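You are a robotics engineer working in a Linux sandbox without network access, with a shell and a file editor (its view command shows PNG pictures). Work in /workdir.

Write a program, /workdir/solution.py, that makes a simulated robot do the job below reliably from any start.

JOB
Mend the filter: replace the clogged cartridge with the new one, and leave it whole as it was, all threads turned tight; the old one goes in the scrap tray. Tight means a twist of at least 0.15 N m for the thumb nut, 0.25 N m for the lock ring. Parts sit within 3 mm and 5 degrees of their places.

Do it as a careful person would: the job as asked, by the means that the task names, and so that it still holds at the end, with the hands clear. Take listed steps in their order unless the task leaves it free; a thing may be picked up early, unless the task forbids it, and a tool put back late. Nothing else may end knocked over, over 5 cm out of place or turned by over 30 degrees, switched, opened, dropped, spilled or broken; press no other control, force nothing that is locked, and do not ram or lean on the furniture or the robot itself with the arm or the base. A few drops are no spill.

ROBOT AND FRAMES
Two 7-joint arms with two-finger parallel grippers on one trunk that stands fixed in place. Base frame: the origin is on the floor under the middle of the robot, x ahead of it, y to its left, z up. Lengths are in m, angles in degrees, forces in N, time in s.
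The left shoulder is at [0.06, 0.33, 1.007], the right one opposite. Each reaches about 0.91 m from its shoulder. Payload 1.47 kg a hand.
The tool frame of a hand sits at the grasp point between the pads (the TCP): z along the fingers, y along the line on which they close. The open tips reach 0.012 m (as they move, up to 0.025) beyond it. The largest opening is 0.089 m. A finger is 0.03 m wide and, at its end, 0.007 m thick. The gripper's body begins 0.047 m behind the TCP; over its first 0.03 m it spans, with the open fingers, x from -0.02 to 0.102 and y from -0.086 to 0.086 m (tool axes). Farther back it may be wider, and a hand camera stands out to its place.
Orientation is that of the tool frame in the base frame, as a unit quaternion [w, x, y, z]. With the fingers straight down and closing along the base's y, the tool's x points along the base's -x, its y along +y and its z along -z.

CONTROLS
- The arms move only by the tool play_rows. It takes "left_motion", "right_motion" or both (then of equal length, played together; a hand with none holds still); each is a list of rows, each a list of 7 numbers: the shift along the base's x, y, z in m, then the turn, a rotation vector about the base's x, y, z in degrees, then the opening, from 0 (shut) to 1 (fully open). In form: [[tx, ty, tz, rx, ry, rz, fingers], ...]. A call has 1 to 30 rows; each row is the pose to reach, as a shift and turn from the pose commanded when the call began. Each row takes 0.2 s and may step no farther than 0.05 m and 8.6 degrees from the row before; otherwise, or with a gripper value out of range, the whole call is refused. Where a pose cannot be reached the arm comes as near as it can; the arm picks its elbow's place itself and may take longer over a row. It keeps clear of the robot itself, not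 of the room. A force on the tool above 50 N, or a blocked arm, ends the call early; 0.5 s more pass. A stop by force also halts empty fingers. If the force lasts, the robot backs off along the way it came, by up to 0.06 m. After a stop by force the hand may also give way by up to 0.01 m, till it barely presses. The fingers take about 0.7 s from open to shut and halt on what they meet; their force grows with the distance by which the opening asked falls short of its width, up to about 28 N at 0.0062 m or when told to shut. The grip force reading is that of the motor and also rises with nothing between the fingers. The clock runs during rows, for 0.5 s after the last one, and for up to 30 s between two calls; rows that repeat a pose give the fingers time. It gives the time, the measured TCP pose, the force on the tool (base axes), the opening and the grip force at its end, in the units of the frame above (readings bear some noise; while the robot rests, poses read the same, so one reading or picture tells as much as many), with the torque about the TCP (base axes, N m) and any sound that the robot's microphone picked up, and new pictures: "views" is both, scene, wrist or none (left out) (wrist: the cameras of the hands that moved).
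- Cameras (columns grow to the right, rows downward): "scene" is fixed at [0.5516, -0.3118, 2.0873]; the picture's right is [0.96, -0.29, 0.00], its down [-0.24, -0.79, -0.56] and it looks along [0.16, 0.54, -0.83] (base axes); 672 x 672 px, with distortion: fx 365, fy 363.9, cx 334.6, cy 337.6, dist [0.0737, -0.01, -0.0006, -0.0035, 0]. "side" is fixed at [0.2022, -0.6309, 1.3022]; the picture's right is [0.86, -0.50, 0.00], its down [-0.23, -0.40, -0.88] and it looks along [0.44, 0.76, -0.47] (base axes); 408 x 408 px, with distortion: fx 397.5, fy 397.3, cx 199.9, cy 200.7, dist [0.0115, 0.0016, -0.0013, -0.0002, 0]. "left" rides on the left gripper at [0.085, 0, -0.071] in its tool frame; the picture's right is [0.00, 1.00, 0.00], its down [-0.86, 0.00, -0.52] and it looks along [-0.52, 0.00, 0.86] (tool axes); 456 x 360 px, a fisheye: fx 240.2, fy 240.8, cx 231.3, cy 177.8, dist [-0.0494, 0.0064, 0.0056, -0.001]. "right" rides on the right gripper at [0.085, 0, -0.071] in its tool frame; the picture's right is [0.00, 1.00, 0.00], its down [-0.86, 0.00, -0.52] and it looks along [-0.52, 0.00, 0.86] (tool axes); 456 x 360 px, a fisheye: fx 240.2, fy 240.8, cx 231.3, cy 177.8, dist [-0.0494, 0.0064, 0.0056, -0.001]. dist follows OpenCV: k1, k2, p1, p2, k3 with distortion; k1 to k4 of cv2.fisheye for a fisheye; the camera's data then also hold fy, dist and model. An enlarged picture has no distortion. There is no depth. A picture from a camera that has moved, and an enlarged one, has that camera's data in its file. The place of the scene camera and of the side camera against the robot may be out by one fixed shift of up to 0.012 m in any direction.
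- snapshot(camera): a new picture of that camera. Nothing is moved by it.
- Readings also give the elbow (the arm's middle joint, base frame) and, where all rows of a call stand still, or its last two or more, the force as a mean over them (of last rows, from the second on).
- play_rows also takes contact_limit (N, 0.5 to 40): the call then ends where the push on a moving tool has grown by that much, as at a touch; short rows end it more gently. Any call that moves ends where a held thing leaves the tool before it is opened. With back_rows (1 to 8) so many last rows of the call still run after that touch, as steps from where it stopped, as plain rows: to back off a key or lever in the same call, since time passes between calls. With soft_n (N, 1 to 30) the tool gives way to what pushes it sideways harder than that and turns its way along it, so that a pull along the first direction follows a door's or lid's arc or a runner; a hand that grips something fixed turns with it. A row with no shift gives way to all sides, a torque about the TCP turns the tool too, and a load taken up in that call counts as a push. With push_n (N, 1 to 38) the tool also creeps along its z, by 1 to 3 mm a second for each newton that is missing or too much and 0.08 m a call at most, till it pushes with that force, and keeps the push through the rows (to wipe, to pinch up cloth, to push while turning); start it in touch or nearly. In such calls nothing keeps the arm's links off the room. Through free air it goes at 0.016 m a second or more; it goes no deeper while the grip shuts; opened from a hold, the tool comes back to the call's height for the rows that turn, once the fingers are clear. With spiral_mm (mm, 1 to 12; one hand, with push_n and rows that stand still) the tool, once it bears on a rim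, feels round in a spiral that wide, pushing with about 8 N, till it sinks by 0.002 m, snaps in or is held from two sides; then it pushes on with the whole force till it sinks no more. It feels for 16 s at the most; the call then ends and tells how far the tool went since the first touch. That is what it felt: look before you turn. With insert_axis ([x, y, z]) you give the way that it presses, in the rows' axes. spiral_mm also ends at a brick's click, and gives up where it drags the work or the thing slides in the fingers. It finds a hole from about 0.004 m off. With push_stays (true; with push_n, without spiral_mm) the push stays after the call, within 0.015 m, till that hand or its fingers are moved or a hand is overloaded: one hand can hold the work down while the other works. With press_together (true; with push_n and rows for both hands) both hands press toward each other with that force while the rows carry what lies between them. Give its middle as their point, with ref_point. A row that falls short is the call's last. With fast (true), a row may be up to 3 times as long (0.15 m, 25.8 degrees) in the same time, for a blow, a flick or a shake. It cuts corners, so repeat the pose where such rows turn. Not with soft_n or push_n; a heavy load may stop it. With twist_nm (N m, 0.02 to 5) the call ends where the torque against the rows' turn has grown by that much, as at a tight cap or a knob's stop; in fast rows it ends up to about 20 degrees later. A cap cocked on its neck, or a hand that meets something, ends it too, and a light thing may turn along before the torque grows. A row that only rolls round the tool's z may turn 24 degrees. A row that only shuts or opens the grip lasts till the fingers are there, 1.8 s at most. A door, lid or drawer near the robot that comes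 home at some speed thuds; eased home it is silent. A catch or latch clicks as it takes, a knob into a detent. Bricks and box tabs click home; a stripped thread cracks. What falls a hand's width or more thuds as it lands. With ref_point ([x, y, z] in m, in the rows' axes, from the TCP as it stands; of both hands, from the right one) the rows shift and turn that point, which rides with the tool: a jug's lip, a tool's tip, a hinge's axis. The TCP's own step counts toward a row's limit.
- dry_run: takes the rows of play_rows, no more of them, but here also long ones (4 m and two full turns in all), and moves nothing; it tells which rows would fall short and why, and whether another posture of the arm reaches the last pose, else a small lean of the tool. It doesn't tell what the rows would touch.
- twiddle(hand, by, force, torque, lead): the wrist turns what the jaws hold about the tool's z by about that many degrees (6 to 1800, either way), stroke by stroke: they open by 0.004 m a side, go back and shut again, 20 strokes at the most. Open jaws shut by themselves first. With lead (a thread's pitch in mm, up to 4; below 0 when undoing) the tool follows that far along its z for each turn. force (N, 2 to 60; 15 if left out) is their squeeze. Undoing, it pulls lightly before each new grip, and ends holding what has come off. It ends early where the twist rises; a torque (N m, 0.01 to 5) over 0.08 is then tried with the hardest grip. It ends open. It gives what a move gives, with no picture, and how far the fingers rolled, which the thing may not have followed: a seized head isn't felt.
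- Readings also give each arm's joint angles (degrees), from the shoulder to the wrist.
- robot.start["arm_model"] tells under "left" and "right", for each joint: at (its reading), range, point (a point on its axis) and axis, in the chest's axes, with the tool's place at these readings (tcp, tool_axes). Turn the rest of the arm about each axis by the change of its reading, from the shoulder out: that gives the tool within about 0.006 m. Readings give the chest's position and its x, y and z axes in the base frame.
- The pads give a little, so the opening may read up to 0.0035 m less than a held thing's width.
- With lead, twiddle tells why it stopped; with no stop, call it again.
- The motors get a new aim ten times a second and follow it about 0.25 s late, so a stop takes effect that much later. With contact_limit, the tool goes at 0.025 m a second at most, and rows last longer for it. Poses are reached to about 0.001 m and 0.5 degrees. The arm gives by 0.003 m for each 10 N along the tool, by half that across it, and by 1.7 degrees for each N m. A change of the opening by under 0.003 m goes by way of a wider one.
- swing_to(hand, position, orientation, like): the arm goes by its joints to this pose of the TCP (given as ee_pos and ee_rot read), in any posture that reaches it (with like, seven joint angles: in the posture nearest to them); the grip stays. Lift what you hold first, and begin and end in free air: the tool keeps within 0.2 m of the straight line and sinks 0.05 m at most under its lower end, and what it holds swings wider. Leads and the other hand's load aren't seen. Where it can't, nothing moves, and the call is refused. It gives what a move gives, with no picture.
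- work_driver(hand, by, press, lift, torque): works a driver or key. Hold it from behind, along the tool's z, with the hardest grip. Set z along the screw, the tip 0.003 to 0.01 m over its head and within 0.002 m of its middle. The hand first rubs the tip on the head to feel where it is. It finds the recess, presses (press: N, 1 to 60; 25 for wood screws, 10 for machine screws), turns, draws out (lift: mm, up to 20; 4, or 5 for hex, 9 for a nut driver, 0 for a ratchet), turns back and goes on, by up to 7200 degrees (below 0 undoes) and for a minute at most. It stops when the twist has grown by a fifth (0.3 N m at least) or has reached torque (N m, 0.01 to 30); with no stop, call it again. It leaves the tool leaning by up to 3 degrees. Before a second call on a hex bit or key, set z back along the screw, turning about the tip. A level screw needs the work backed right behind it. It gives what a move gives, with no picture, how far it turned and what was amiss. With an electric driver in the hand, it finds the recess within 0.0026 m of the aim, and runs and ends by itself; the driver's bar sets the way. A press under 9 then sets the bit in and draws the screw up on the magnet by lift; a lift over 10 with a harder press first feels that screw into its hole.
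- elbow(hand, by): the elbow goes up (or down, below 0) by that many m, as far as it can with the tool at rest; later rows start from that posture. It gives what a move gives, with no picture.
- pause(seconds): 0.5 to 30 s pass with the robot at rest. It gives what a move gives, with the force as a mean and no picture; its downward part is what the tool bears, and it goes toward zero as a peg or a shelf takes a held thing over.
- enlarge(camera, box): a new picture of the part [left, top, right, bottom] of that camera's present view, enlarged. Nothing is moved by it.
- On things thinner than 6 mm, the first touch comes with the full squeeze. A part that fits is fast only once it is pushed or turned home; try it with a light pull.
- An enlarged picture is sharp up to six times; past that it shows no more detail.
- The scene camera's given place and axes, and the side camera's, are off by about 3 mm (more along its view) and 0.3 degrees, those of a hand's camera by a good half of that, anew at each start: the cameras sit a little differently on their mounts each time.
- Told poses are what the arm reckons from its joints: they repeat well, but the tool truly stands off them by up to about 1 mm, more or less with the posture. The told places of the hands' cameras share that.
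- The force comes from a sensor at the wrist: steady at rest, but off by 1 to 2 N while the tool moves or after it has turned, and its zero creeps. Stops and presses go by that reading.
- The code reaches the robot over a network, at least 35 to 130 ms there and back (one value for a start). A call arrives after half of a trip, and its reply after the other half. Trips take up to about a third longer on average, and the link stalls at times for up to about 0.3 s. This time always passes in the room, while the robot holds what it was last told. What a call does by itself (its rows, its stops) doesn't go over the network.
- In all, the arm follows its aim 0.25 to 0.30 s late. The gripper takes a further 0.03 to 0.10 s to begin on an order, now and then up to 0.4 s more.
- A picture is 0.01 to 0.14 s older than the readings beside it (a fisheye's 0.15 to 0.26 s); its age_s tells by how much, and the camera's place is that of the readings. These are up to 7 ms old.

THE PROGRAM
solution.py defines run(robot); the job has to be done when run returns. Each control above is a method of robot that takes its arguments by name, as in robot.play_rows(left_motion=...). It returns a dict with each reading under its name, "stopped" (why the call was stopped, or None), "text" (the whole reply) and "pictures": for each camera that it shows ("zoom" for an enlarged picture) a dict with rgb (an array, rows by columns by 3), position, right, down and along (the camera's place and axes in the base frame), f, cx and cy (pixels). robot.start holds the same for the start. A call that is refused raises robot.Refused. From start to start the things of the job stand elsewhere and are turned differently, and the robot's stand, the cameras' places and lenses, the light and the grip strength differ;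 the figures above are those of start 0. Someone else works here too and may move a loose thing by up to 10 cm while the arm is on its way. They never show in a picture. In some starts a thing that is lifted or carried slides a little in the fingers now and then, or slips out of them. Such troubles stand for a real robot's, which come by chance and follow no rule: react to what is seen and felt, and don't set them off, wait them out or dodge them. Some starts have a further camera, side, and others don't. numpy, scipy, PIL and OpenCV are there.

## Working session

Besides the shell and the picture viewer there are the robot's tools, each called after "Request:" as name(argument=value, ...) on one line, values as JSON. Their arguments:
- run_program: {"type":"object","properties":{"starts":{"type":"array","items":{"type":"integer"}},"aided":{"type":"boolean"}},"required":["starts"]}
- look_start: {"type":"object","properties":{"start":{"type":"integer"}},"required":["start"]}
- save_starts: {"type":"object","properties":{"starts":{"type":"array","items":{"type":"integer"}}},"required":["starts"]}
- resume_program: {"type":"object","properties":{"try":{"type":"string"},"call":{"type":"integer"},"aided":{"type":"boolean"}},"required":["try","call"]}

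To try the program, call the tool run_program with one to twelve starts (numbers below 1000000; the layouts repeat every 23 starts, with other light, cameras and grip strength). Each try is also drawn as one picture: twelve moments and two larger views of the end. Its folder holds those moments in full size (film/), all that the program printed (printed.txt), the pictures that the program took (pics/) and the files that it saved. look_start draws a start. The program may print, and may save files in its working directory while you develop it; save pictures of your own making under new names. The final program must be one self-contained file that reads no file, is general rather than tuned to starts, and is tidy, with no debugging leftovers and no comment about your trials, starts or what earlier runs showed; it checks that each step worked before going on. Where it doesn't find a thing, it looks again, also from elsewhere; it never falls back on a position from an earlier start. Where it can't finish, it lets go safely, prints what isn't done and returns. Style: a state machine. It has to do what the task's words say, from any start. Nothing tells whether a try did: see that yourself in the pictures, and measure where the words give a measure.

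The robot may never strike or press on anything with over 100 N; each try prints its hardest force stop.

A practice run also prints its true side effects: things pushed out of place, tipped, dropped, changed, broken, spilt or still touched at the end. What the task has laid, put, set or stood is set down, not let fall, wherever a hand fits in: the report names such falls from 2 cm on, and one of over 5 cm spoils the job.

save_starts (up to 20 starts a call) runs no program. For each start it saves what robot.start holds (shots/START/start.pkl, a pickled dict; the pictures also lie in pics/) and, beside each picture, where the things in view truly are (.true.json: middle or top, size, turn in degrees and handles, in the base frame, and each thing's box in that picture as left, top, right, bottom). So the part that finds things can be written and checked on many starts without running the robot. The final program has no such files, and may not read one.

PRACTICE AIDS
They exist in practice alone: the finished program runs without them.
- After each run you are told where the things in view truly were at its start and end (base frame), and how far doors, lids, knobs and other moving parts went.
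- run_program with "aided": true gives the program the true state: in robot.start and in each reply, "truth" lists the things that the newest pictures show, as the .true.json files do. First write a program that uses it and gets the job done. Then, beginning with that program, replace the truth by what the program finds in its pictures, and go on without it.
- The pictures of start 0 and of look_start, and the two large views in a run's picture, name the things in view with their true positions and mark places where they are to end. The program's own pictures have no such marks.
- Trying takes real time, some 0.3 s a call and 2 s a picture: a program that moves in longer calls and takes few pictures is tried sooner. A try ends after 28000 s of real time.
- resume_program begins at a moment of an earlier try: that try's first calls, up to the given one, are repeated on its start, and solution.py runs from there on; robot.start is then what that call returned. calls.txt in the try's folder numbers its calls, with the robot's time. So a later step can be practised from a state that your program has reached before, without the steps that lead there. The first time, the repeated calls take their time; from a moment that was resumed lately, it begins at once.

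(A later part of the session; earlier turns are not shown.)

```bash
cd /workdir; cat dev/p4_hand.py; cat dev/p3_bench.py
```

```text
# ---------------------------------------------------------------------------------------------
# The hand
# ---------------------------------------------------------------------------------------------

FULLY_OPEN = 0.089
FINGERTIP = 0.025
PAD = 0.017
CARRYING_STRIDE = 0.016


@dataclass(frozen=True)
class Pose:
    """A tool pose with a level closing line.

    At pitch 0 the fingers point level along the heading, with the camera on top. At pitch 90 they
    point down, with the camera on the heading's side.
    """
    position: np.ndarray
    heading: float
    pitch: float

    @cached_property
    def axes(self):
        level, sine, cosine = direction(self.heading), np.sin(np.radians(self.pitch)), np.cos(np.radians(self.pitch))
        x, z = sine * level + cosine * UP, cosine * level - sine * UP
        return np.column_stack([x, np.cross(z, x), z])

    def shifted(self, shift):
        return replace(self, position=self.position + shift)

    def at(self, z):
        return replace(self, position=at_height(self.position, z))

    def toward(self, goal, share):
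        swivel, tilt = goal.heading - self.heading, goal.pitch - self.pitch
        return Pose(self.position + share * (goal.position - self.position),
                    self.heading + share * swivel, self.pitch + share * tilt)

    def is_near(self, other, distance, angle):
        return (np.linalg.norm(self.position - other.position) < distance
                and np.hypot(self.heading - other.heading, self.pitch - other.pitch) < angle)

    def place(self, points):
        """Points given in tool axes, in the room."""
        return self.position + points @ self.axes.T

    def to_room(self, part):
        return replace(part, centre=self.place(part.centre), axis=self.axes @ part.axis)

    def to_tool(self, part):
        return replace(part, centre=(part.centre - self.position) @ self.axes, axis=part.axis @ self.axes)


def pose_with(tool_point, point, heading, pitch):
    """The pose that brings a point given in tool axes to a point in the room."""
    pose = Pose(point, heading, pitch)
    return pose.shifted(-pose.axes @ tool_point)


@lru_cache
def hand_shape(least=0.0, most=0.0):
    """Points on the fingers as they go between two openings, on the gripper's body, the camera and the wrist."""
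    inner, outer = least / 2, most / 2
    boxes = [((-0.015, 0.015), (inner, outer + 0.007), (0.004, FINGERTIP)),
             ((-0.015, 0.015), (inner, outer + 0.013), (-0.018, 0.004)),
             ((-0.015, 0.015), (inner, outer + 0.032), (-0.045, -0.018)),
             ((-0.020, 0.020), (0.0, max(0.052, outer + 0.042)), (-0.090, -0.045)),
             ((-0.038, 0.038), (0.0, 0.052), (-0.170, -0.080)),
             ((-0.060, -0.030), (0.0, 0.025), (-0.120, -0.075)),
             ((0.020, 0.080), (0.0, 0.015), (-0.130, -0.085)),
             ((0.068, 0.103), (0.0, 0.018), (-0.100, -0.058)),
             ((-0.055, 0.055), (0.0, 0.060), (-0.300, -0.170))]
    points = []
    for box in boxes:
        marks = [np.linspace(low, high, min(7, 2 + int((high - low) / 0.007))) for low, high in box]
        points += [p for p in product(*marks) if any(value in ends for value, ends in zip(p, box))]
    return np.vstack([points, np.multiply(points, [1, -1, 1])])


class Hand:
    """One arm. It keeps track of the commanded pose, of which the rows are offsets, and of its load."""

    def __init__(self, robot, side):
        self.robot, self.side, self.reply = robot, side, robot.start
        self.shoulder = np.add(robot.start["chest position"], robot.start["arm_model"][side]["point"][0])
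        self.mirror = np.array([1, np.sign(self.shoulder[1]), 1])
        self.opening = FULLY_OPEN
        self.mount = np.zeros(6)
        self.load = None
        self.take_measured_pose(0.0)
        self.lens = robot.start["pictures"][side]
        self.lens_place = (self.lens["position"] - self.aim) @ self.aim_axes
        self.lens_axes = {key: self.lens[key] @ self.aim_axes for key in ("right", "down", "along")}

    def read(self, name):
        return np.array(self.reply[f"{self.side}_{name}"], float)

    @property
    def position(self):
        return self.read("ee_pos")

    @property
    def axes(self):
        return Rotation.from_quat(np.roll(self.read("ee_rot"), -1)).as_matrix()

    @property
    def width(self):
        return float(self.read("gripper_width"))

    @property
    def has_lost_load(self):
        return self.load is not None and self.width < self.load.kind.radius

    def outward(self, point):
        return heading_of(point - self.shoulder)

    def spare_reach(self, pose):
        """How much the arm has to spare; its wrist is behind the TCP and off the tool's axis."""
        x, y, z = (pose.place(-0.247 * UP) - self.shoulder) @ pose.axes
        return 0.649 - np.hypot(np.hypot(x, y) - 0.076, z)

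    def note_command(self, pose):
        self.pose, self.aim, self.aim_axes = pose, pose.position, pose.axes

    def take_measured_pose(self, heading):
        """Go on from where the hand is. Its heading is counted to within half a turn of the given one."""
        self.aim, self.aim_axes = self.position, self.axes
        x, y, z = self.aim_axes.T
        self.pose = Pose(self.aim, heading + wrap(heading_of(y) + 90 - heading), np.degrees(np.arctan2(-z[2], x[2])))

    def rows(self, poses, opening):
        rows, last = [], np.zeros(3)
        for pose in poses:
            turn = Rotation.from_matrix(pose.axes @ self.aim_axes.T).as_rotvec(degrees=True)
            if np.linalg.norm(turn - last) > 180:
                turn = turn - 360 * unit(turn)
            last = turn
            rows.append([*map(float, pose.position - self.aim), *map(float, turn), min(1.0, opening / FULLY_OPEN)])
        return {f"{self.side}_motion": rows}

    def steps(self, waypoints, stride, turn):
        """Poses from the present one through the waypoints, with a short rest at each."""
        poses, start = [], self.pose
        for goal in waypoints:
            angle = np.hypot(goal.heading - start.heading, goal.pitch - start.pitch)
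            count = int(max(np.linalg.norm(goal.position - start.position) / stride, angle / turn)) + 1
            poses += [start.toward(goal, share) for share in np.arange(1, count + 1) / count] + [goal]
            start = goal
        return poses

    def reaches(self, waypoints):
        """Whether the arm, from its present posture, can follow these waypoints."""
        return "fall short" not in self.robot.dry_run(**self.rows(self.steps(waypoints, 0.4, 45), self.opening))["text"]

    def play(self, poses, **limits):
        """Play poses as rows. Tells whether one of the limits (of force or twist) ended the motion."""
        for first in range(0, len(poses), 30):
            batch = poses[first:first + 30]
            self.reply = self.robot.play_rows(**self.rows(batch, self.opening), **limits)
            stopped = self.reply["stopped"]
            if stopped or "out of reach" in self.reply["text"]:
                self.take_measured_pose((self.pose.heading + batch[-1].heading) / 2)
            else:
                self.note_command(batch[-1])
            if self.load and "left the tool" in (stopped or ""):
                self.reply = self.robot.pause(seconds=1.0)
            if self.has_lost_load:
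                raise Setback(f"the {self.load.kind.name} slipped out")
            if stopped and limits:
                return True
            if stopped or not self.pose.is_near(batch[-1], 0.004, 5):
                raise Setback(f"the {self.side} arm did not get there")
        return False

    def correct_drift(self):
        """Each landing is a little off, so the aim takes only a share of what is measured in free air."""
        if np.linalg.norm(self.read("contact_force")) < 2.5:
            self.aim = self.aim + 0.3 * (self.position - self.aim)
            error = Rotation.from_matrix(self.axes @ self.aim_axes.T).as_rotvec()
            self.aim_axes = Rotation.from_rotvec(0.3 * error).as_matrix() @ self.aim_axes

    def move(self, *waypoints, stride=0.035, turn=8.0):
        start = self.pose.position
        self.play(self.steps(waypoints, min(stride, CARRYING_STRIDE) if self.load else stride, turn))
        if np.linalg.norm(self.pose.position - start) > 0.01:
            self.correct_drift()

    def feel(self, goal, force=4.0, stride=0.005):
        """Move gently; tells whether a touch came first. The command then stays on the line of the motion."""
        line = unit(goal.position - self.pose.position)
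        touched = self.play(self.steps([goal], stride, 8.0), contact_limit=force)
        if touched:
            self.note_command(goal.shifted(line * ((self.position - goal.position) @ line)))
        return touched

    def wiggle(self):
        """Push down lightly, feeling round in a spiral, till the load sinks no more."""
        self.note_command(self.pose)
        self.play([self.pose] * 2, push_n=4.0, spiral_mm=3.0, insert_axis=[0.0, 0.0, -1.0])
        self.take_measured_pose(self.pose.heading)

    def set_opening(self, opening):
        if opening != self.opening:
            self.opening = opening
            self.play([self.pose])

    def shut_on(self, kind):
        """Shut the fingers. Tells whether they hold something as wide as that part."""
        self.set_opening(0.0)
        return abs(self.width - 2 * kind.radius + 0.001) < 0.004

    def release(self):
        self.load = None
        if self.opening == 0:
            self.set_opening(min(FULLY_OPEN, self.width + 0.018))

    def swing(self, pose, posture):
        """Go by the joints, to take up the posture nearest to the given joint angles."""
        quaternion = np.roll(Rotation.from_matrix(pose.axes).as_quat(), 1)
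        self.reply = self.robot.swing_to(hand=self.side, position=pose.position.tolist(),
                                         orientation=quaternion.tolist(), like=list(posture))
        self.note_command(pose)
        if self.reply["stopped"] or np.linalg.norm(self.position - pose.position) > 0.004:
            self.take_measured_pose(pose.heading)
            raise Setback(f"the {self.side} arm did not get there")

    def snapshot(self):
        return Picture(self.robot.snapshot(camera=self.side)["pictures"][self.side], self.axes, self.mount)

    def look(self, point, radius):
        """An enlarged picture of all that is within the radius of a point."""
        told = {key: self.axes @ axis for key, axis in self.lens_axes.items()}
        wide = Picture({**self.lens, **told, "position": self.position + self.axes @ self.lens_place},
                       self.axes, self.mount)
        half = int(np.clip(1000 * radius * wide.scale(point), 30, 150))
        middle = np.clip(wide.project(point), half, np.array(wide.rgb.shape[1::-1]) - half).astype(int)
        reply = self.robot.enlarge(camera=self.side, box=[*(middle - half).tolist(), *(middle + half).tolist()])
        return Picture(reply["pictures"]["zoom"], self.axes, self.mount)

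    def calibrate(self, pictures, tips):
        """Find how the camera sits, from sightings of one point at a known height. Gives that point."""
        pixels = [picture.project(tip) for picture, tip in zip(pictures, tips)]

        def misfit(values):
            misses = [values[2:5] / 0.002, values[5:] / np.radians(0.2)]
            for picture, pixel, tip in zip(pictures, pixels, tips):
                picture.remount(values[2:])
                misses.append((picture.project(at_height(values, tip[2])) - pixel) / picture.scale(tip) / 0.15)
            return np.concatenate(misses)

        fit = least_squares(misfit, np.r_[np.mean(tips, axis=0)[:2], self.mount], x_scale=0.001)
        if fit.cost > 60:
            raise Setback("the views of the rod do not agree")
        self.mount = fit.x[2:]
        return at_height(fit.x, 0.0)


# ---------------------------------------------------------------------------------------------
# The bench and what stands on it
# ---------------------------------------------------------------------------------------------

CELL = 0.0025
CORNER = np.array([0.30, -0.60])


def plan_points(z):
    """A level grid over the bench."""
    cells = np.dstack(np.indices((340, 600))) * CELL + CORNER
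    return np.dstack([cells, np.full(cells.shape[:2], z)])


def plan_view(picture, z):
    """The tones of a wide picture on the grid, and where it shows them clear of the fingers."""
    points = plan_points(z)
    return picture.sample(picture.tones, points), picture.shows(points)


def patches(mask, depth, width):
    """The connected patches of a mask that are at least that deep and wide, the largest first."""
    kernel = np.ones((int(depth / CELL) | 1, int(width / CELL) | 1), np.uint8)
    opened = cv2.morphologyEx(mask.astype(np.uint8), cv2.MORPH_OPEN, kernel)
    count, labels = cv2.connectedComponents(opened)
    return sorted((labels == label for label in range(1, count)), key=np.sum, reverse=True)


def block_round(patch, bottom, top):
    """The smallest block that covers a patch of the grid."""
    centre, size, heading = cv2.minAreaRect(np.argwhere(patch).astype(np.float32))
    return Block(at_height(CORNER + CELL * np.array(centre), (bottom + top) / 2),
                 np.array([*(CELL * np.array(size)), top - bottom]) / 2, heading)


class Bench:
    """The table, the mat, the instruction card, the tray, the filter's head and the loose parts."""

    def __init__(self, picture):
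        self.level = MAT_TOP
        tones, seen = plan_view(picture, self.level)
        warmth = (np.clip(tones[..., 0] + 0.5, 0, 1.4) * 180).astype(np.uint8)
        threshold, _ = cv2.threshold(warmth[seen], 0, 1, cv2.THRESH_OTSU)
        wood = seen & (warmth > threshold)
        solid_wood = np.any(patches(wood, 0.01, 0.04), axis=0)
        self.table = cv2.fillConvexPoly(np.zeros(seen.shape, np.uint8), cv2.convexHull(
            np.argwhere(solid_wood)[:, ::-1].astype(np.int32)), 1).astype(bool)
        things = patches(self.table & seen & ~solid_wood, 0.07, 0.07)
        if not things:
            raise Setback("the mat is not in view")
        self.mat = block_round(things[0], self.level - MAT_THICKNESS, self.level)
        self.tone = np.median(tones[things[0]], axis=0)
        behind = (self.mat.beside(plan_points(self.level)) > 0.02) & (plan_points(0)[..., 0] > self.mat.centre[0])
        self.card = [step for patch in patches(self.table & seen & behind & ~solid_wood, 0.015, 0.09)[:1]
                     for step in self.ramp(patch)]
        self.tray = self.find_tray(picture)
        self.axis = self.find_filter(picture)
        self.heading = 0.0
        self.parts = {}

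    def ramp(self, patch):
        """Steps that enclose a card which leans back from the near edge of a patch."""
        points = plan_points(self.level)[patch]
        back = min((block_round(patch, 0, 0).heading + 90 * quarter for quarter in range(4)),
                   key=lambda heading: abs(wrap(heading)))
        depth, side = points @ direction(back), points @ direction(back + 90)
        foot = depth.min() * direction(back) + (side.min() + side.max()) / 2 * direction(back + 90)
        return [Block(at_height(foot + (0.2 + 0.03 * step) * direction(back), self.level),
                      np.array([0.2, np.ptp(side) / 2, 0.065 * (step + 1)]), back) for step in range(4)]

    def find_tray(self, picture):
        """The red tray, or None if it is not wholly in view."""
        tones, seen = plan_view(picture, self.level + 0.025)
        for patch in patches(seen & coloured("red", tones - self.tone), 0.005, 0.005)[:1]:
            tray = block_round(patch, self.level, self.level + 0.03)
            if 0.048 < min(tray.half[:2]) and 0.058 < max(tray.half[:2]) < 0.085:
                return tray
        return None

    def find_filter(self, picture):
        """Roughly where the filter stands, from the blue of its ring and head."""
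        points = plan_points(self.level + RING.seat)
        tones, seen = plan_view(picture, points[0, 0, 2])
        blue = seen & coloured("blue", tones - self.tone) & (self.mat.beside(points) < 0)
        blur = cv2.GaussianBlur(blue.astype(np.float32), (0, 0), 0.02 / CELL)
        if blur.max() < 0.1:
            raise Setback("the filter is not in view")
        return at_height(points.reshape(-1, 3)[blur.argmax()], 0.0)

    def find_plate(self, picture):
        """Set the heading of the filter's plate, along which its fittings lie, from the plate's edges."""
        matcher = EdgeMatcher(picture, self.plate.centre)
        marks = np.linspace(-1, 1, 25)
        rim = np.array([(m, s, 1) for s in (-1, 1) for m in marks] + [(s, m, 1) for s in (-1, 1) for m in marks])

        def agreement(heading):
            plate = replace(self.plate, heading=heading)
            points = plate.centre + (rim * plate.half) @ plate.axes.T
            tangents = np.repeat(plate.axes.T[:2], len(rim) // 2, axis=0)
            return matcher.agreement(points, matcher.normals(points, tangents), 3.0).mean()

        self.heading = max(range(0, 180, 2), key=agreement)

    def seated(self, kind, rise=0.0):
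        """The part where it belongs on the filter, or that much higher."""
        return Part(kind, at_height(self.axis, self.level + kind.seat + rise), UP)

    @property
    def plate(self):
        return Block(at_height(self.axis, self.level + 0.006), np.array([0.08, 0.055, 0.006]), self.heading)

    @property
    def head(self):
        """Solids that enclose the filter's fittings, its head and all that is built up on it."""
        is_open = DOME in self.parts and not self.on_filter(self.parts[DOME])
        return [Block(at_height(self.axis, self.level + 0.022), np.array([0.055, 0.013, 0.022]), self.heading),
                Part(replace(RING, length=0.076), at_height(self.axis, self.level + 0.038), UP),
                *map(self.seated, (OLD, DISC, NUT) if is_open else (DOME,))]

    @property
    def tray_walls(self):
        tray = self.tray
        return [Block(tray.centre + sign * (tray.half[i] - 0.003) * tray.axes[:, i],
                      np.where(np.arange(3) == i, 0.003, tray.half), tray.heading)
                for i, sign in product((0, 1), (-1, 1))]

    def on_filter(self, part):
        return gap(part.centre, self.axis) < 0.015

    def obstacles(self, without=None):
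        """All that stands up from the bench, but for one part."""
        loose = [part for kind, part in self.parts.items() if kind is not without and not self.on_filter(part)]
        return [*self.head, *self.tray_walls, *self.card, *loose]

    def clearance(self, part):
        """How far a loose part is from all else; well below 0 it cannot be there."""
        radius = part.kind.radius
        core = part.centre + (part.spine - part.centre) * max(0.0, 1 - 2 * radius / part.kind.length)
        return min(solid.distance(core).min() for solid in self.obstacles(part.kind)) - radius

    def support(self, points, margin=0.0):
        """The height of what lies under the points, its edges widened by the margin."""
        height = np.full(np.shape(points)[:-1], self.level - MAT_THICKNESS)
        for block, top in ((self.mat, self.level), (self.tray, self.level + 0.004), (self.plate, self.plate.top)):
            height = np.where(block.beside(points) < margin, top, height)
        return height

    def resting(self, kind, point, axis):
        """The part as it would rest at that place."""
        part = Part(kind, point, axis)
        return replace(part, centre=at_height(point, self.support(point) + part.depth))

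    def restings(self, part, picture):
        """The part, and the same on each other surface nearby, as far as a picture cannot tell them apart."""
        floors = np.unique(self.support(part.centre + lattice(AHEAD, LEFT, 0.02, 0.01)))
        return [replace(part, centre=picture.behind(part.centre, floor + part.depth)) for floor in floors]

    def colour_share(self, part, picture, end_on=0.0):
        """How much of a part shows its colour; end_on is the answer for a cartridge that shows only its cap.

        The clear dome is told by the ring, which may have slid up it.
        """
        if part.kind is DOME:
            return max(self.colour_share(ring_of(part, -slide), picture) for slide in (0.0, 0.015, 0.03))
        points = skin(part, picture.origin)
        if not len(points):
            return end_on
        return coloured(part.kind.colour, picture.sample(picture.tones, points[None]) - self.tone).mean()

    def verified(self, part, picture, end_on=0.0):
        """A fitted part, with a lower score if its colour or its place is wrong."""
        possible = self.clearance(part) > -0.9 * part.kind.radius
        return replace(part, score=possible * part.score * min(1.0, self.colour_share(part, picture, end_on) / 0.4))

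    def hints(self, picture, kind, count=6):
        """Places in a wide picture with that part's colour and with edges that run in all directions."""
        points = plan_points(self.level)
        tones, seen = plan_view(picture, self.level)
        weight = np.where(self.plate.beside(points) < 0.015, 0.4, 1.0) * (seen & self.table)
        weight[abs(self.mat.beside(points)) < 0.008] *= 0.3
        for step in self.card[:1]:
            weight[step.beside(points) < 0.01] = 0
        sight = (picture.origin - points) / (picture.origin[2] - self.level)
        for solid, rise in [*product(self.head, np.arange(0, 0.17, 0.02)), *product(self.tray_walls, (0, 0.015, 0.03))]:
            near = np.linalg.norm(points + rise * sight - solid.centre, axis=2) < 0.09
            weight[near] *= solid.distance((points + rise * sight)[near]) > 0.006
        gx, gy = (cv2.Sobel(tones, cv2.CV_32F, *order) / 8 for order in ((1, 0), (0, 1)))
        weight = weight / ((gx * gx + gy * gy).sum(2) + 0.05 ** 2)
        blur = 0.9 * kind.radius / CELL
        xx, xy, yy = (cv2.GaussianBlur(weight * term.sum(2), (0, 0), blur) for term in (gx * gx, gx * gy, gy * gy))
        colour = cv2.GaussianBlur(coloured(kind.colour, tones - self.tone).astype(float), (0, 0), blur)
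        evidence = (xx + yy - np.hypot(xx - yy, 2 * xy)) * np.minimum(colour, 0.25) * 4
        for _ in range(count):
            if evidence.max() < 0.015:
                return
            place = points.reshape(-1, 3)[evidence.argmax()]
            evidence[np.linalg.norm(points - place, axis=2) < 0.05] = 0
            yield place
```

```bash
cd /workdir; cat dev/p1_base.py; cat dev/harness.py; cat dev/x4.py; cat dev/ev.sh dev/brief.sh
```

```text
"""Replace the cartridge of the washer inlet filter.

The lock ring is undone with a grip from the side; dome and ring, thumb nut and end disc are
parked on the mat; the clogged cartridge goes to the scrap tray; then the filter is built up
again round the new cartridge and both threads are tightened by the wrist's torque reading.
Everything is found with the hand cameras. Lengths are in metres and angles in degrees.
"""
from collections import Counter
from contextlib import contextmanager
from dataclasses import dataclass, replace
from enum import Enum, auto
from functools import cached_property, lru_cache
from heapq import heapify, heappop, heappush
from itertools import groupby, islice, product

import cv2
import numpy as np
from scipy.optimize import least_squares
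from scipy.spatial import cKDTree
from scipy.spatial.transform import Rotation

AHEAD, LEFT, UP = np.eye(3)
MAT_TOP = 0.749
MAT_THICKNESS = 0.009


class Setback(Exception):
    """A step did not work; it is tried again after the hand has been cleared."""


class Stuck(Setback):
    """A part that was to be lifted is still held."""


@dataclass(frozen=True)
class Kind:
    """A round part.

    seat is its middle's height over the mat when it is fitted, and travel how far its thread takes it
    down to there. hold is the grip's height over its middle, and pitch the hand's slope in that grip.
    """
    name: str
    radius: float
    length: float
    bore: float
    colour: str
    seat: float
    hold: float = 0.0
    pitch: float = 90.0
    travel: float = 0.0

    @property
    def flat(self):
        return self.length < self.radius


RING = Kind("lock ring", 0.0290, 0.019, 0.0235, "blue", seat=0.0615, hold=0.0065, pitch=10.0, travel=0.005)
DOME = Kind("dome", 0.0225, 0.111, 0.0, "blue", seat=0.1175, hold=0.0215, pitch=70.0)
NUT = Kind("thumb nut", 0.0122, 0.012, 0.0042, "brass", seat=0.155, hold=0.0045, travel=0.0075)
DISC = Kind("end disc", 0.0168, 0.010, 0.0050, "black", seat=0.144, hold=0.0045)
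OLD = Kind("clogged cartridge", 0.0172, 0.072, 0.0088, "brown", seat=0.103, hold=0.008, pitch=50.0)
NEW = replace(OLD, name="new cartridge", colour="white", pitch=70.0)
TIP = Kind("rod's tip", 0.0029, 0.0, 0.0, "steel", seat=0.161)
COUNTERSINK = 0.0054


def unit(vector):
    return vector / np.linalg.norm(vector)


def direction(heading):
    return np.array([np.cos(np.radians(heading)), np.sin(np.radians(heading)), 0.0])


def heading_of(vector):
    return np.degrees(np.arctan2(vector[1], vector[0]))


def wrap(angle):
    return (angle + 180) % 360 - 180


def at_height(point, z):
    return np.array([point[0], point[1], z])


def gap(a, b):
    """The distance of two points as seen from above."""
    return np.hypot(a[0] - b[0], a[1] - b[1])


def across(axis):
    """Two unit vectors at right angles to the axis and to each other."""
    first = unit(np.cross(axis, AHEAD if abs(axis[2]) > 0.7 else UP))
    return first, np.cross(axis, first)


def signed_distance(excess):
    """The distance from a solid, given by how much a point exceeds each of its half sizes."""
    return np.linalg.norm(np.maximum(excess, 0), axis=-1) + np.minimum(excess.max(axis=-1), 0)


@dataclass
class Part:
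    """Where a round part is: its middle and the direction of its upper end."""
    kind: Kind
    centre: np.ndarray
    axis: np.ndarray
    score: float = 0.0

    @property
    def upright(self):
        return self.axis[2] > 0.7

    @property
    def lying(self):
        return abs(self.axis[2]) <= 0.7

    @property
    def tilted(self):
        """Whether it lies or leans."""
        return abs(self.axis[2]) < 0.97

    @property
    def depth(self):
        """How far it reaches below its middle."""
        return abs(self.axis[2]) * self.kind.length / 2 + np.hypot(*self.axis[:2]) * self.kind.radius

    @property
    def top(self):
        return self.centre[2] + self.depth

    def point(self, along):
        """The point of the axis between the lower (-1) and the upper (+1) end."""
        return self.centre + self.axis * along * self.kind.length / 2

    @property
    def spine(self):
        """Points all along its axis."""
        return self.point(np.linspace(-1, 1, 25)[:, None])

    def flipped(self):
        return replace(self, axis=-self.axis)

    @property
    def ways(self):
        """The part, and the same end for end if its ends are alike."""
        return [self] if self.kind in (NUT, DOME) else [self, self.flipped()]

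    def distance(self, points):
        along = (points - self.centre) @ self.axis
        radial = np.linalg.norm(points - self.centre - along[..., None] * self.axis, axis=-1)
        return signed_distance(np.stack([radial - self.kind.radius, abs(along) - self.kind.length / 2], axis=-1))


def ring_of(dome, hang=0.0):
    """The lock ring round the dome's mouth, or that much below."""
    return Part(RING, dome.point(-1) + (RING.length / 2 - hang) * dome.axis, dome.axis)


@dataclass
class Block:
    """A level box; its first half size runs along the heading."""
    centre: np.ndarray
    half: np.ndarray
    heading: float

    @property
    def axes(self):
        return np.column_stack([direction(self.heading), direction(self.heading + 90), UP])

    @property
    def top(self):
        return self.centre[2] + self.half[2]

    def excess(self, points):
        return abs((points - self.centre) @ self.axes) - self.half

    def distance(self, points):
        return signed_distance(self.excess(points))

    def beside(self, points):
        """The distance as seen from above; below 0 inside."""
        return signed_distance(self.excess(points)[..., :2])




# ---- development harness (not part of the final program) ----
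import pickle as _pickle, time as _time, sys as _sys, traceback as _tb
np.set_printoptions(precision=4, suppress=True, linewidth=220)
_LOG = []
_FITS = []
_COUNT = Counter()
_CFG = dict(drop=None, stop=None)
def _log(*a):
    with open('log.txt', 'a') as f: print(*a, file=f)
class _Proxy:
    def __init__(s, robot):
        s._r = robot; s.start = robot.start; s.Refused = robot.Refused; s.n = 0; s.t = 0; s.truth = {}
    def __getattr__(s, name):
        f = getattr(s._r, name)
        def call(**k):
            fr = _sys._getframe(1); who = []
            while fr and len(who) < 7:
                if fr.f_code.co_name not in ('run', '_run', 'play', '<genexpr>', '<lambda>', 'wrapper'): who.append(fr.f_code.co_name)
                fr = fr.f_back
                if fr and fr.f_code.co_name == '_run': break
            if name == 'play_rows' and _J.hand.load and _J.hand.side == 'left' and not {'swivel', 'set_opening', 'comes_free'} & set(who):
                key = (_CFG.get('state'), who[0], who[1]); _COUNT[key] += 1
                for d in _CFG['drop'] or []:
                    if d[:3] == key and d[3] == _COUNT[key]:
                        rows = k['left_motion']; j = max(1, int(d[4] * len(rows))); rows = [list(x) for x in rows[:j + 2]]
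                        for x in rows[max(0, len(rows) - 3):]: x[6] = min(1, (_J.hand.width + 0.012) / 0.089)
                        _log('      INJECTED DROP', d); print('injected', d)
                        f(left_motion=rows); f(left_motion=[[0] * 6 + [0]]); s.n += 2
                        r = dict(f(left_motion=[[0] * 6 + [0]] * 3)); r['stopped'] = 'the held thing left the tool'; s.n += 1
                        return r
            if s.n > _CFG.get('calls', 1100): print('CALL LIMIT'); raise KeyboardInterrupt
            try: r = f(**k)
            except s.Refused as e:
                _log('REFUSED', name, e, k); raise
            s.n += 1
            tag = f"{s.n:3d} {name[:5]} {'<'.join(who[:4])}"
            if r.get('truth'):
                s.truth = {t['name']: t for t in r['truth']}
            if 'left_ee_pos' in r:
                side = 'right' if 'right_motion' in k or k.get('hand') == 'right' else 'left'
                s.t = r['t']; R = Rotation.from_quat(np.roll(r[side + '_ee_rot'], -1)).as_matrix()
                extra = [l for l in r['text'].split('\n') if not l.startswith(('left_', 'right_', 't:', 'chest', 'left joints', 'right joints'))]
                _log(f"{tag} t={r['t']} p={r[side+'_ee_pos']} h={wrap(heading_of(R[:,1])+90):.1f} a={np.degrees(np.arctan2(-R[2,2],R[2,0])):.1f} F={r[side+'_contact_force']} Tz={r[side+'_wrist_torque'][2]} w={r[side+'_gripper_width']} q={np.round(r[side+'_joint angles']).astype(int).tolist()}", *[e[:170] for e in extra])
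            elif name == 'dry_run': _log(tag, r['text'][:200])
            else: _log(tag, k)
            return r
        return call
_NAMES = {'lock ring': 'lock ring', 'dome': 'filter dome', 'thumb nut': 'thumb nut', 'end disc': 'end disc', 'clogged cartridge': 'clogged cartridge', 'new cartridge': 'new cartridge', "rod's tip": 'filter head'}
_locate = locate
def locate(guesses, picture, reach):
    t0 = _time.time(); p = _locate(guesses, picture, reach); t = _P.truth.get(_NAMES[p.kind.name])
    err = '' if not t else f"true={t['centre']} tilt {t['tilt']} err={((p.centre-t['centre'])*1000).round(1)}"
    _log(f"      FIT#{len(_FITS)} {p.kind.name} c={p.centre} tilt={np.degrees(np.arccos(np.clip(p.axis[2],-1,1))):.0f} hd={heading_of(p.axis):.0f} score={p.score:.2f} moved={1000*gap(p.centre,guesses[0].centre):.1f} {err} {_time.time()-t0:.1f}s")
    _FITS.append(dict(n=_P.n, data=picture.data, tool=picture.tool_axes, mount=_J.hand.mount.copy(), guesses=[(g.kind.name, g.centre, g.axis) for g in guesses], reach=reach, found=(p.centre, p.axis, p.score), truth=dict(_P.truth), tone=_J.bench.tone if _J.bench else None))
    return p
_calibrate = Hand.calibrate
def _cal(self, pictures, tips):
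    r = _calibrate(self, pictures, tips); _log('      MOUNT', self.mount[:3]*1000, np.degrees(self.mount[3:]), 'axis', r, 'res', [((p.behind(t, t[2]) - t)*1000).round(1) for p, t in zip(pictures, tips)][:0]); return r
Hand.calibrate = _cal
_misfit = Worker.misfit
def _mis(self, kind):
    r = _misfit(self, kind); _log('      MISFIT', kind.name, round(r*1000, 1)); return r
Worker.misfit = _mis
_ls = least_squares
def least_squares(*a, **k):
    r = _ls(*a, **k); _log('      COST', round(r.cost, 1)); return r
_snug = Wrench.snug
def _sn(self):
    r = _snug(self); _log('      SNUG', self.kind.name, r, 'undone', round(self.undone)); return r
Wrench.snug = _sn
def _wrap_state(name):
    f = getattr(Job, name)
    def wrapper(self):
        _log('=====', name, 't', _P.t, 'call', _P.n)
        _CFG['state'] = name
        if _CFG['stop'] == name: raise KeyboardInterrupt
        try: return f(self)
        except Exception as e:
            _log('!!!!!', name, type(e).__name__, e); raise
    setattr(Job, name, wrapper)
for _s in State:
    if _s is not State.DONE: _wrap_state(_s.name.lower())
def _run(robot):
    global _P, _J
    t0 = _time.time(); _P = _Proxy(robot); _J = Job(_P)
    if _CFG.get('setup'): _CFG['setup'](robot)
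    try: _J.run()
    except KeyboardInterrupt: pass
    except Exception: _log(_tb.format_exc()); print(_tb.format_exc()[-600:])
    finally:
        _pickle.dump(_FITS, open('fits.pkl', 'wb'))
        print('visits', {k.name: v for k, v in _J.visits.items() if v > 1}, 'real', round(_time.time() - t0))
run = _run
import random as _random
def _setup(robot):
    rnd = _random.Random(str(robot.start['left_ee_pos']) + str(robot.start['pictures']['left']['rgb'].sum()))
    todo = {'park_nut', 'park_disc', 'fit_disc', 'fit_nut'}
    lift = Worker.lift
    def dropping(self):
        lift(self); s = _CFG['state']; hand = self.hand
        if s in todo and abs(hand.pose.pitch - 90) < 3:
            todo.discard(s); B = self.bench; kind = hand.load.kind
            if s == 'park_nut' and rnd.random() < .4: pose = hand.pose
            else:
                out = hand.outward(B.axis)
                for _ in range(500):
                    b = rnd.uniform(-180, 180); r = rnd.uniform(.036, .056)
                    if abs(wrap(b)) < 70: continue
                    poses = [pose_with(hand.load.centre, at_height(B.axis + r * direction(out + b), z), out + h, p) for z in np.arange(.785, .84, .01) for p in (90, 60, 110) for h in range(-120, 121, 30)]
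                    pose = next((p for p in poses if self.awkwardness(p, hand.load) < 7 and B.clearance(p.to_room(hand.load)) > .001), None)
                    if pose and hand.reaches(self.route(pose)): break
                hand.move(*self.route(pose))
            _log('      INJECTED DROP', s, pose.position); print('injected', s)
            hand.set_opening(hand.width + .012); _P.pause(seconds=1.0); hand.set_opening(0.0)
    Worker.lift = dropping
_CFG['setup'] = _setup
_CFG['stop'] = 'fit_dome'
#!/bin/bash
# ev.sh RUN from count : events only (states, setbacks, fits, takes)
tail -n +$2 /workdir/runs/$1/log.txt | grep -E "=====|!!!!!|INJECTED|FIT#|MISFIT|SNUG|shut_on|feel<take|feel<thread|stopped|fall short|REFUSED" | head -$3 | sed 's/ q=\[[^]]*\]//; s/play_ //; s/; the commanded pose.*//; s/(left hand): the force on the tool changed.*/TOUCH/; s/(left hand): the torque grew.*/TWIST/; s/, /,/g; s/ F=\[[^]]*\] Tz=[-0-9.]*//; s/ err=.*//; s/moved=[0-9.]* //; s/^ *//; s/<[a-z_]*<[a-z_]* t=[0-9.]*//' | cut -c1-150
#!/bin/bash
# brief.sh RUN from to : compact log lines
sed -n "$2,$3p" /workdir/runs/$1/log.txt | sed 's/every row is in reach.*/OK/; s/play_ //; s/; the commanded pose.*//; s/(left hand): the force on the tool changed.*/TOUCH/; s/(left hand): the torque grew.*/TWIST/; s/{.camera.*//; s/, /,/g' | { if [ "$4" = q ]; then cat; else sed 's/ q=\[[^]]*\]//'; fi; } | cut -c1-${W:-170}
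```

```bash
cd /workdir; cat runs/031_start88/printed.txt | cut -c1-200 | head -80; echo ------; cat runs/031_start90/printed.txt | cut -c1-200 | head -60
```

```text
injected park_nut
PARK_NUT: the thumb nut slipped out
PARK_NUT: the thumb nut slipped out
PARK_NUT: the thumb nut keeps eluding the hand
PARK_NUT: the thumb nut keeps eluding the hand
PARK_DISC: the fingers missed the end disc
PARK_DISC: the end disc keeps eluding the hand
PARK_DISC: the fingers missed the end disc
PARK_DISC: the end disc cannot be reached
PARK_DISC: the end disc keeps eluding the hand
PARK_DISC: the fingers missed the end disc
PARK_DISC: the end disc keeps eluding the hand
PARK_DISC: the fingers missed the end disc
PARK_DISC: the end disc keeps eluding the hand
CALL LIMIT
visits {'PARK_NUT': 8, 'PARK_DISC': 10} real 4007
------
injected park_nut
PARK_NUT: the thumb nut slipped out
PARK_NUT: the thumb nut does not come free
UNDO_NUT: the thumb nut does not turn
injected park_disc
PARK_DISC: the end disc slipped out
PARK_DISC: the end disc keeps eluding the hand
PARK_DISC: the end disc keeps eluding the hand
PARK_DISC: the end disc keeps eluding the hand
PARK_DISC: the end disc keeps eluding the hand
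PARK_DISC: the end disc keeps eluding the hand
PARK_DISC: the end disc keeps eluding the hand
PARK_DISC: the end disc keeps eluding the hand
PARK_DISC: the end disc keeps eluding the hand
PARK_DISC: the end disc keeps eluding the hand
PARK_DISC: the end disc keeps eluding the hand
PARK_DISC: the end disc keeps eluding the hand
PARK_DISC: the end disc keeps eluding the hand
PARK_DISC: the end disc keeps eluding the hand
PARK_DISC: the end disc keeps eluding the hand
PARK_DISC: the end disc keeps eluding the hand
Gave up at PARK_DISC. Not done: putting the clogged cartridge in the scrap tray; fitting the new cartridge; putting the end disc back; tightening the thumb nut; putting the dome back; tightening the l
visits {'UNDO_NUT': 3, 'PARK_NUT': 3, 'PARK_DISC': 16} real 2590
```

```bash
cd /workdir; grep -n "=====\|!!!!!\|INJECTED" runs/031_start88/log.txt | cut -c1-140 | head -50; echo; grep -n "=====\|!!!!!\|INJECTED" runs/031_start90/log.txt | cut -c1-140 | head -30
```

```text
2:===== survey t 3.0 call 1
12:===== calibrate t 8.8 call 7
38:===== undo_ring t 33.2 call 21
93:===== park_dome t 148.0 call 75
110:===== undo_nut t 172.2 call 88
157:===== park_nut t 266.8 call 132
163:      INJECTED DROP park_nut [0.6531 0.2022 0.8439]
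167:!!!!! park_nut Setback the thumb nut slipped out
179:===== park_nut t 301.3 call 150
199:!!!!! park_nut Setback the thumb nut slipped out
204:===== park_nut t 327.7 call 168
275:!!!!! park_nut Setback the thumb nut keeps eluding the hand
279:===== park_nut t 416.4 call 220
350:!!!!! park_nut Setback the thumb nut keeps eluding the hand
354:===== park_nut t 505.8 call 273
402:===== park_nut t 574.1 call 309
420:===== park_nut t 603.1 call 324
438:===== park_nut t 660.5 call 339
456:===== park_disc t 705.4 call 354
464:!!!!! park_disc Setback the fingers missed the end disc
469:===== park_disc t 719.5 call 363
667:!!!!! park_disc Setback the end disc keeps eluding the hand
671:===== park_disc t 843.1 call 446
857:!!!!! park_disc Setback the fingers missed the end disc
862:===== park_disc t 951.5 call 522
1028:!!!!! park_disc Setback the end disc cannot be reached
1030:===== park_disc t 1029.2 call 577
1147:!!!!! park_disc Setback the end disc keeps eluding the hand
1151:===== park_disc t 1121.7 call 637
1248:!!!!! park_disc Setback the fingers missed the end disc
1253:===== park_disc t 1208.6 call 683
1519:!!!!! park_disc Setback the end disc keeps eluding the hand
1523:===== park_disc t 1371.1 call 788
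1882:!!!!! park_disc Setback the fingers missed the end disc
1887:===== park_disc t 1575.0 call 924
2329:!!!!! park_disc Setback the end disc keeps eluding the hand
2333:===== park_disc t 1811.9 call 1089

2:===== survey t 3.0 call 1
12:===== calibrate t 7.6 call 7
38:===== undo_ring t 33.6 call 21
105:===== park_dome t 164.3 call 87
122:===== undo_nut t 188.3 call 100
163:===== park_nut t 270.7 call 138
166:      INJECTED DROP park_nut [0.7231 0.2849 0.9664]
170:!!!!! park_nut Setback the thumb nut slipped out
181:===== park_nut t 292.4 call 152
190:!!!!! park_nut Stuck the thumb nut does not come free
194:===== undo_nut t 306.8 call 162
207:!!!!! undo_nut Setback the thumb nut does not turn
212:===== undo_nut t 327.9 call 177
224:===== park_nut t 342.8 call 187
235:===== park_disc t 366.6 call 196
247:      INJECTED DROP park_disc [0.6826 0.3372 0.8336]
251:!!!!! park_disc Setback the end disc slipped out
263:===== park_disc t 405.8 call 218
331:!!!!! park_disc Setback the end disc keeps eluding the hand
335:===== park_disc t 480.2 call 270
397:!!!!! park_disc Setback the end disc keeps eluding the hand
401:===== park_disc t 552.7 call 319
462:!!!!! park_disc Setback the end disc keeps eluding the hand
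466:===== park_disc t 622.4 call 367
527:!!!!! park_disc Setback the end disc keeps eluding the hand
531:===== park_disc t 690.6 call 415
592:!!!!! park_disc Setback the end disc keeps eluding the hand
596:===== park_disc t 760.0 call 463
658:!!!!! park_disc Setback the end disc keeps eluding the hand
662:===== park_disc t 832.9 call 512
```

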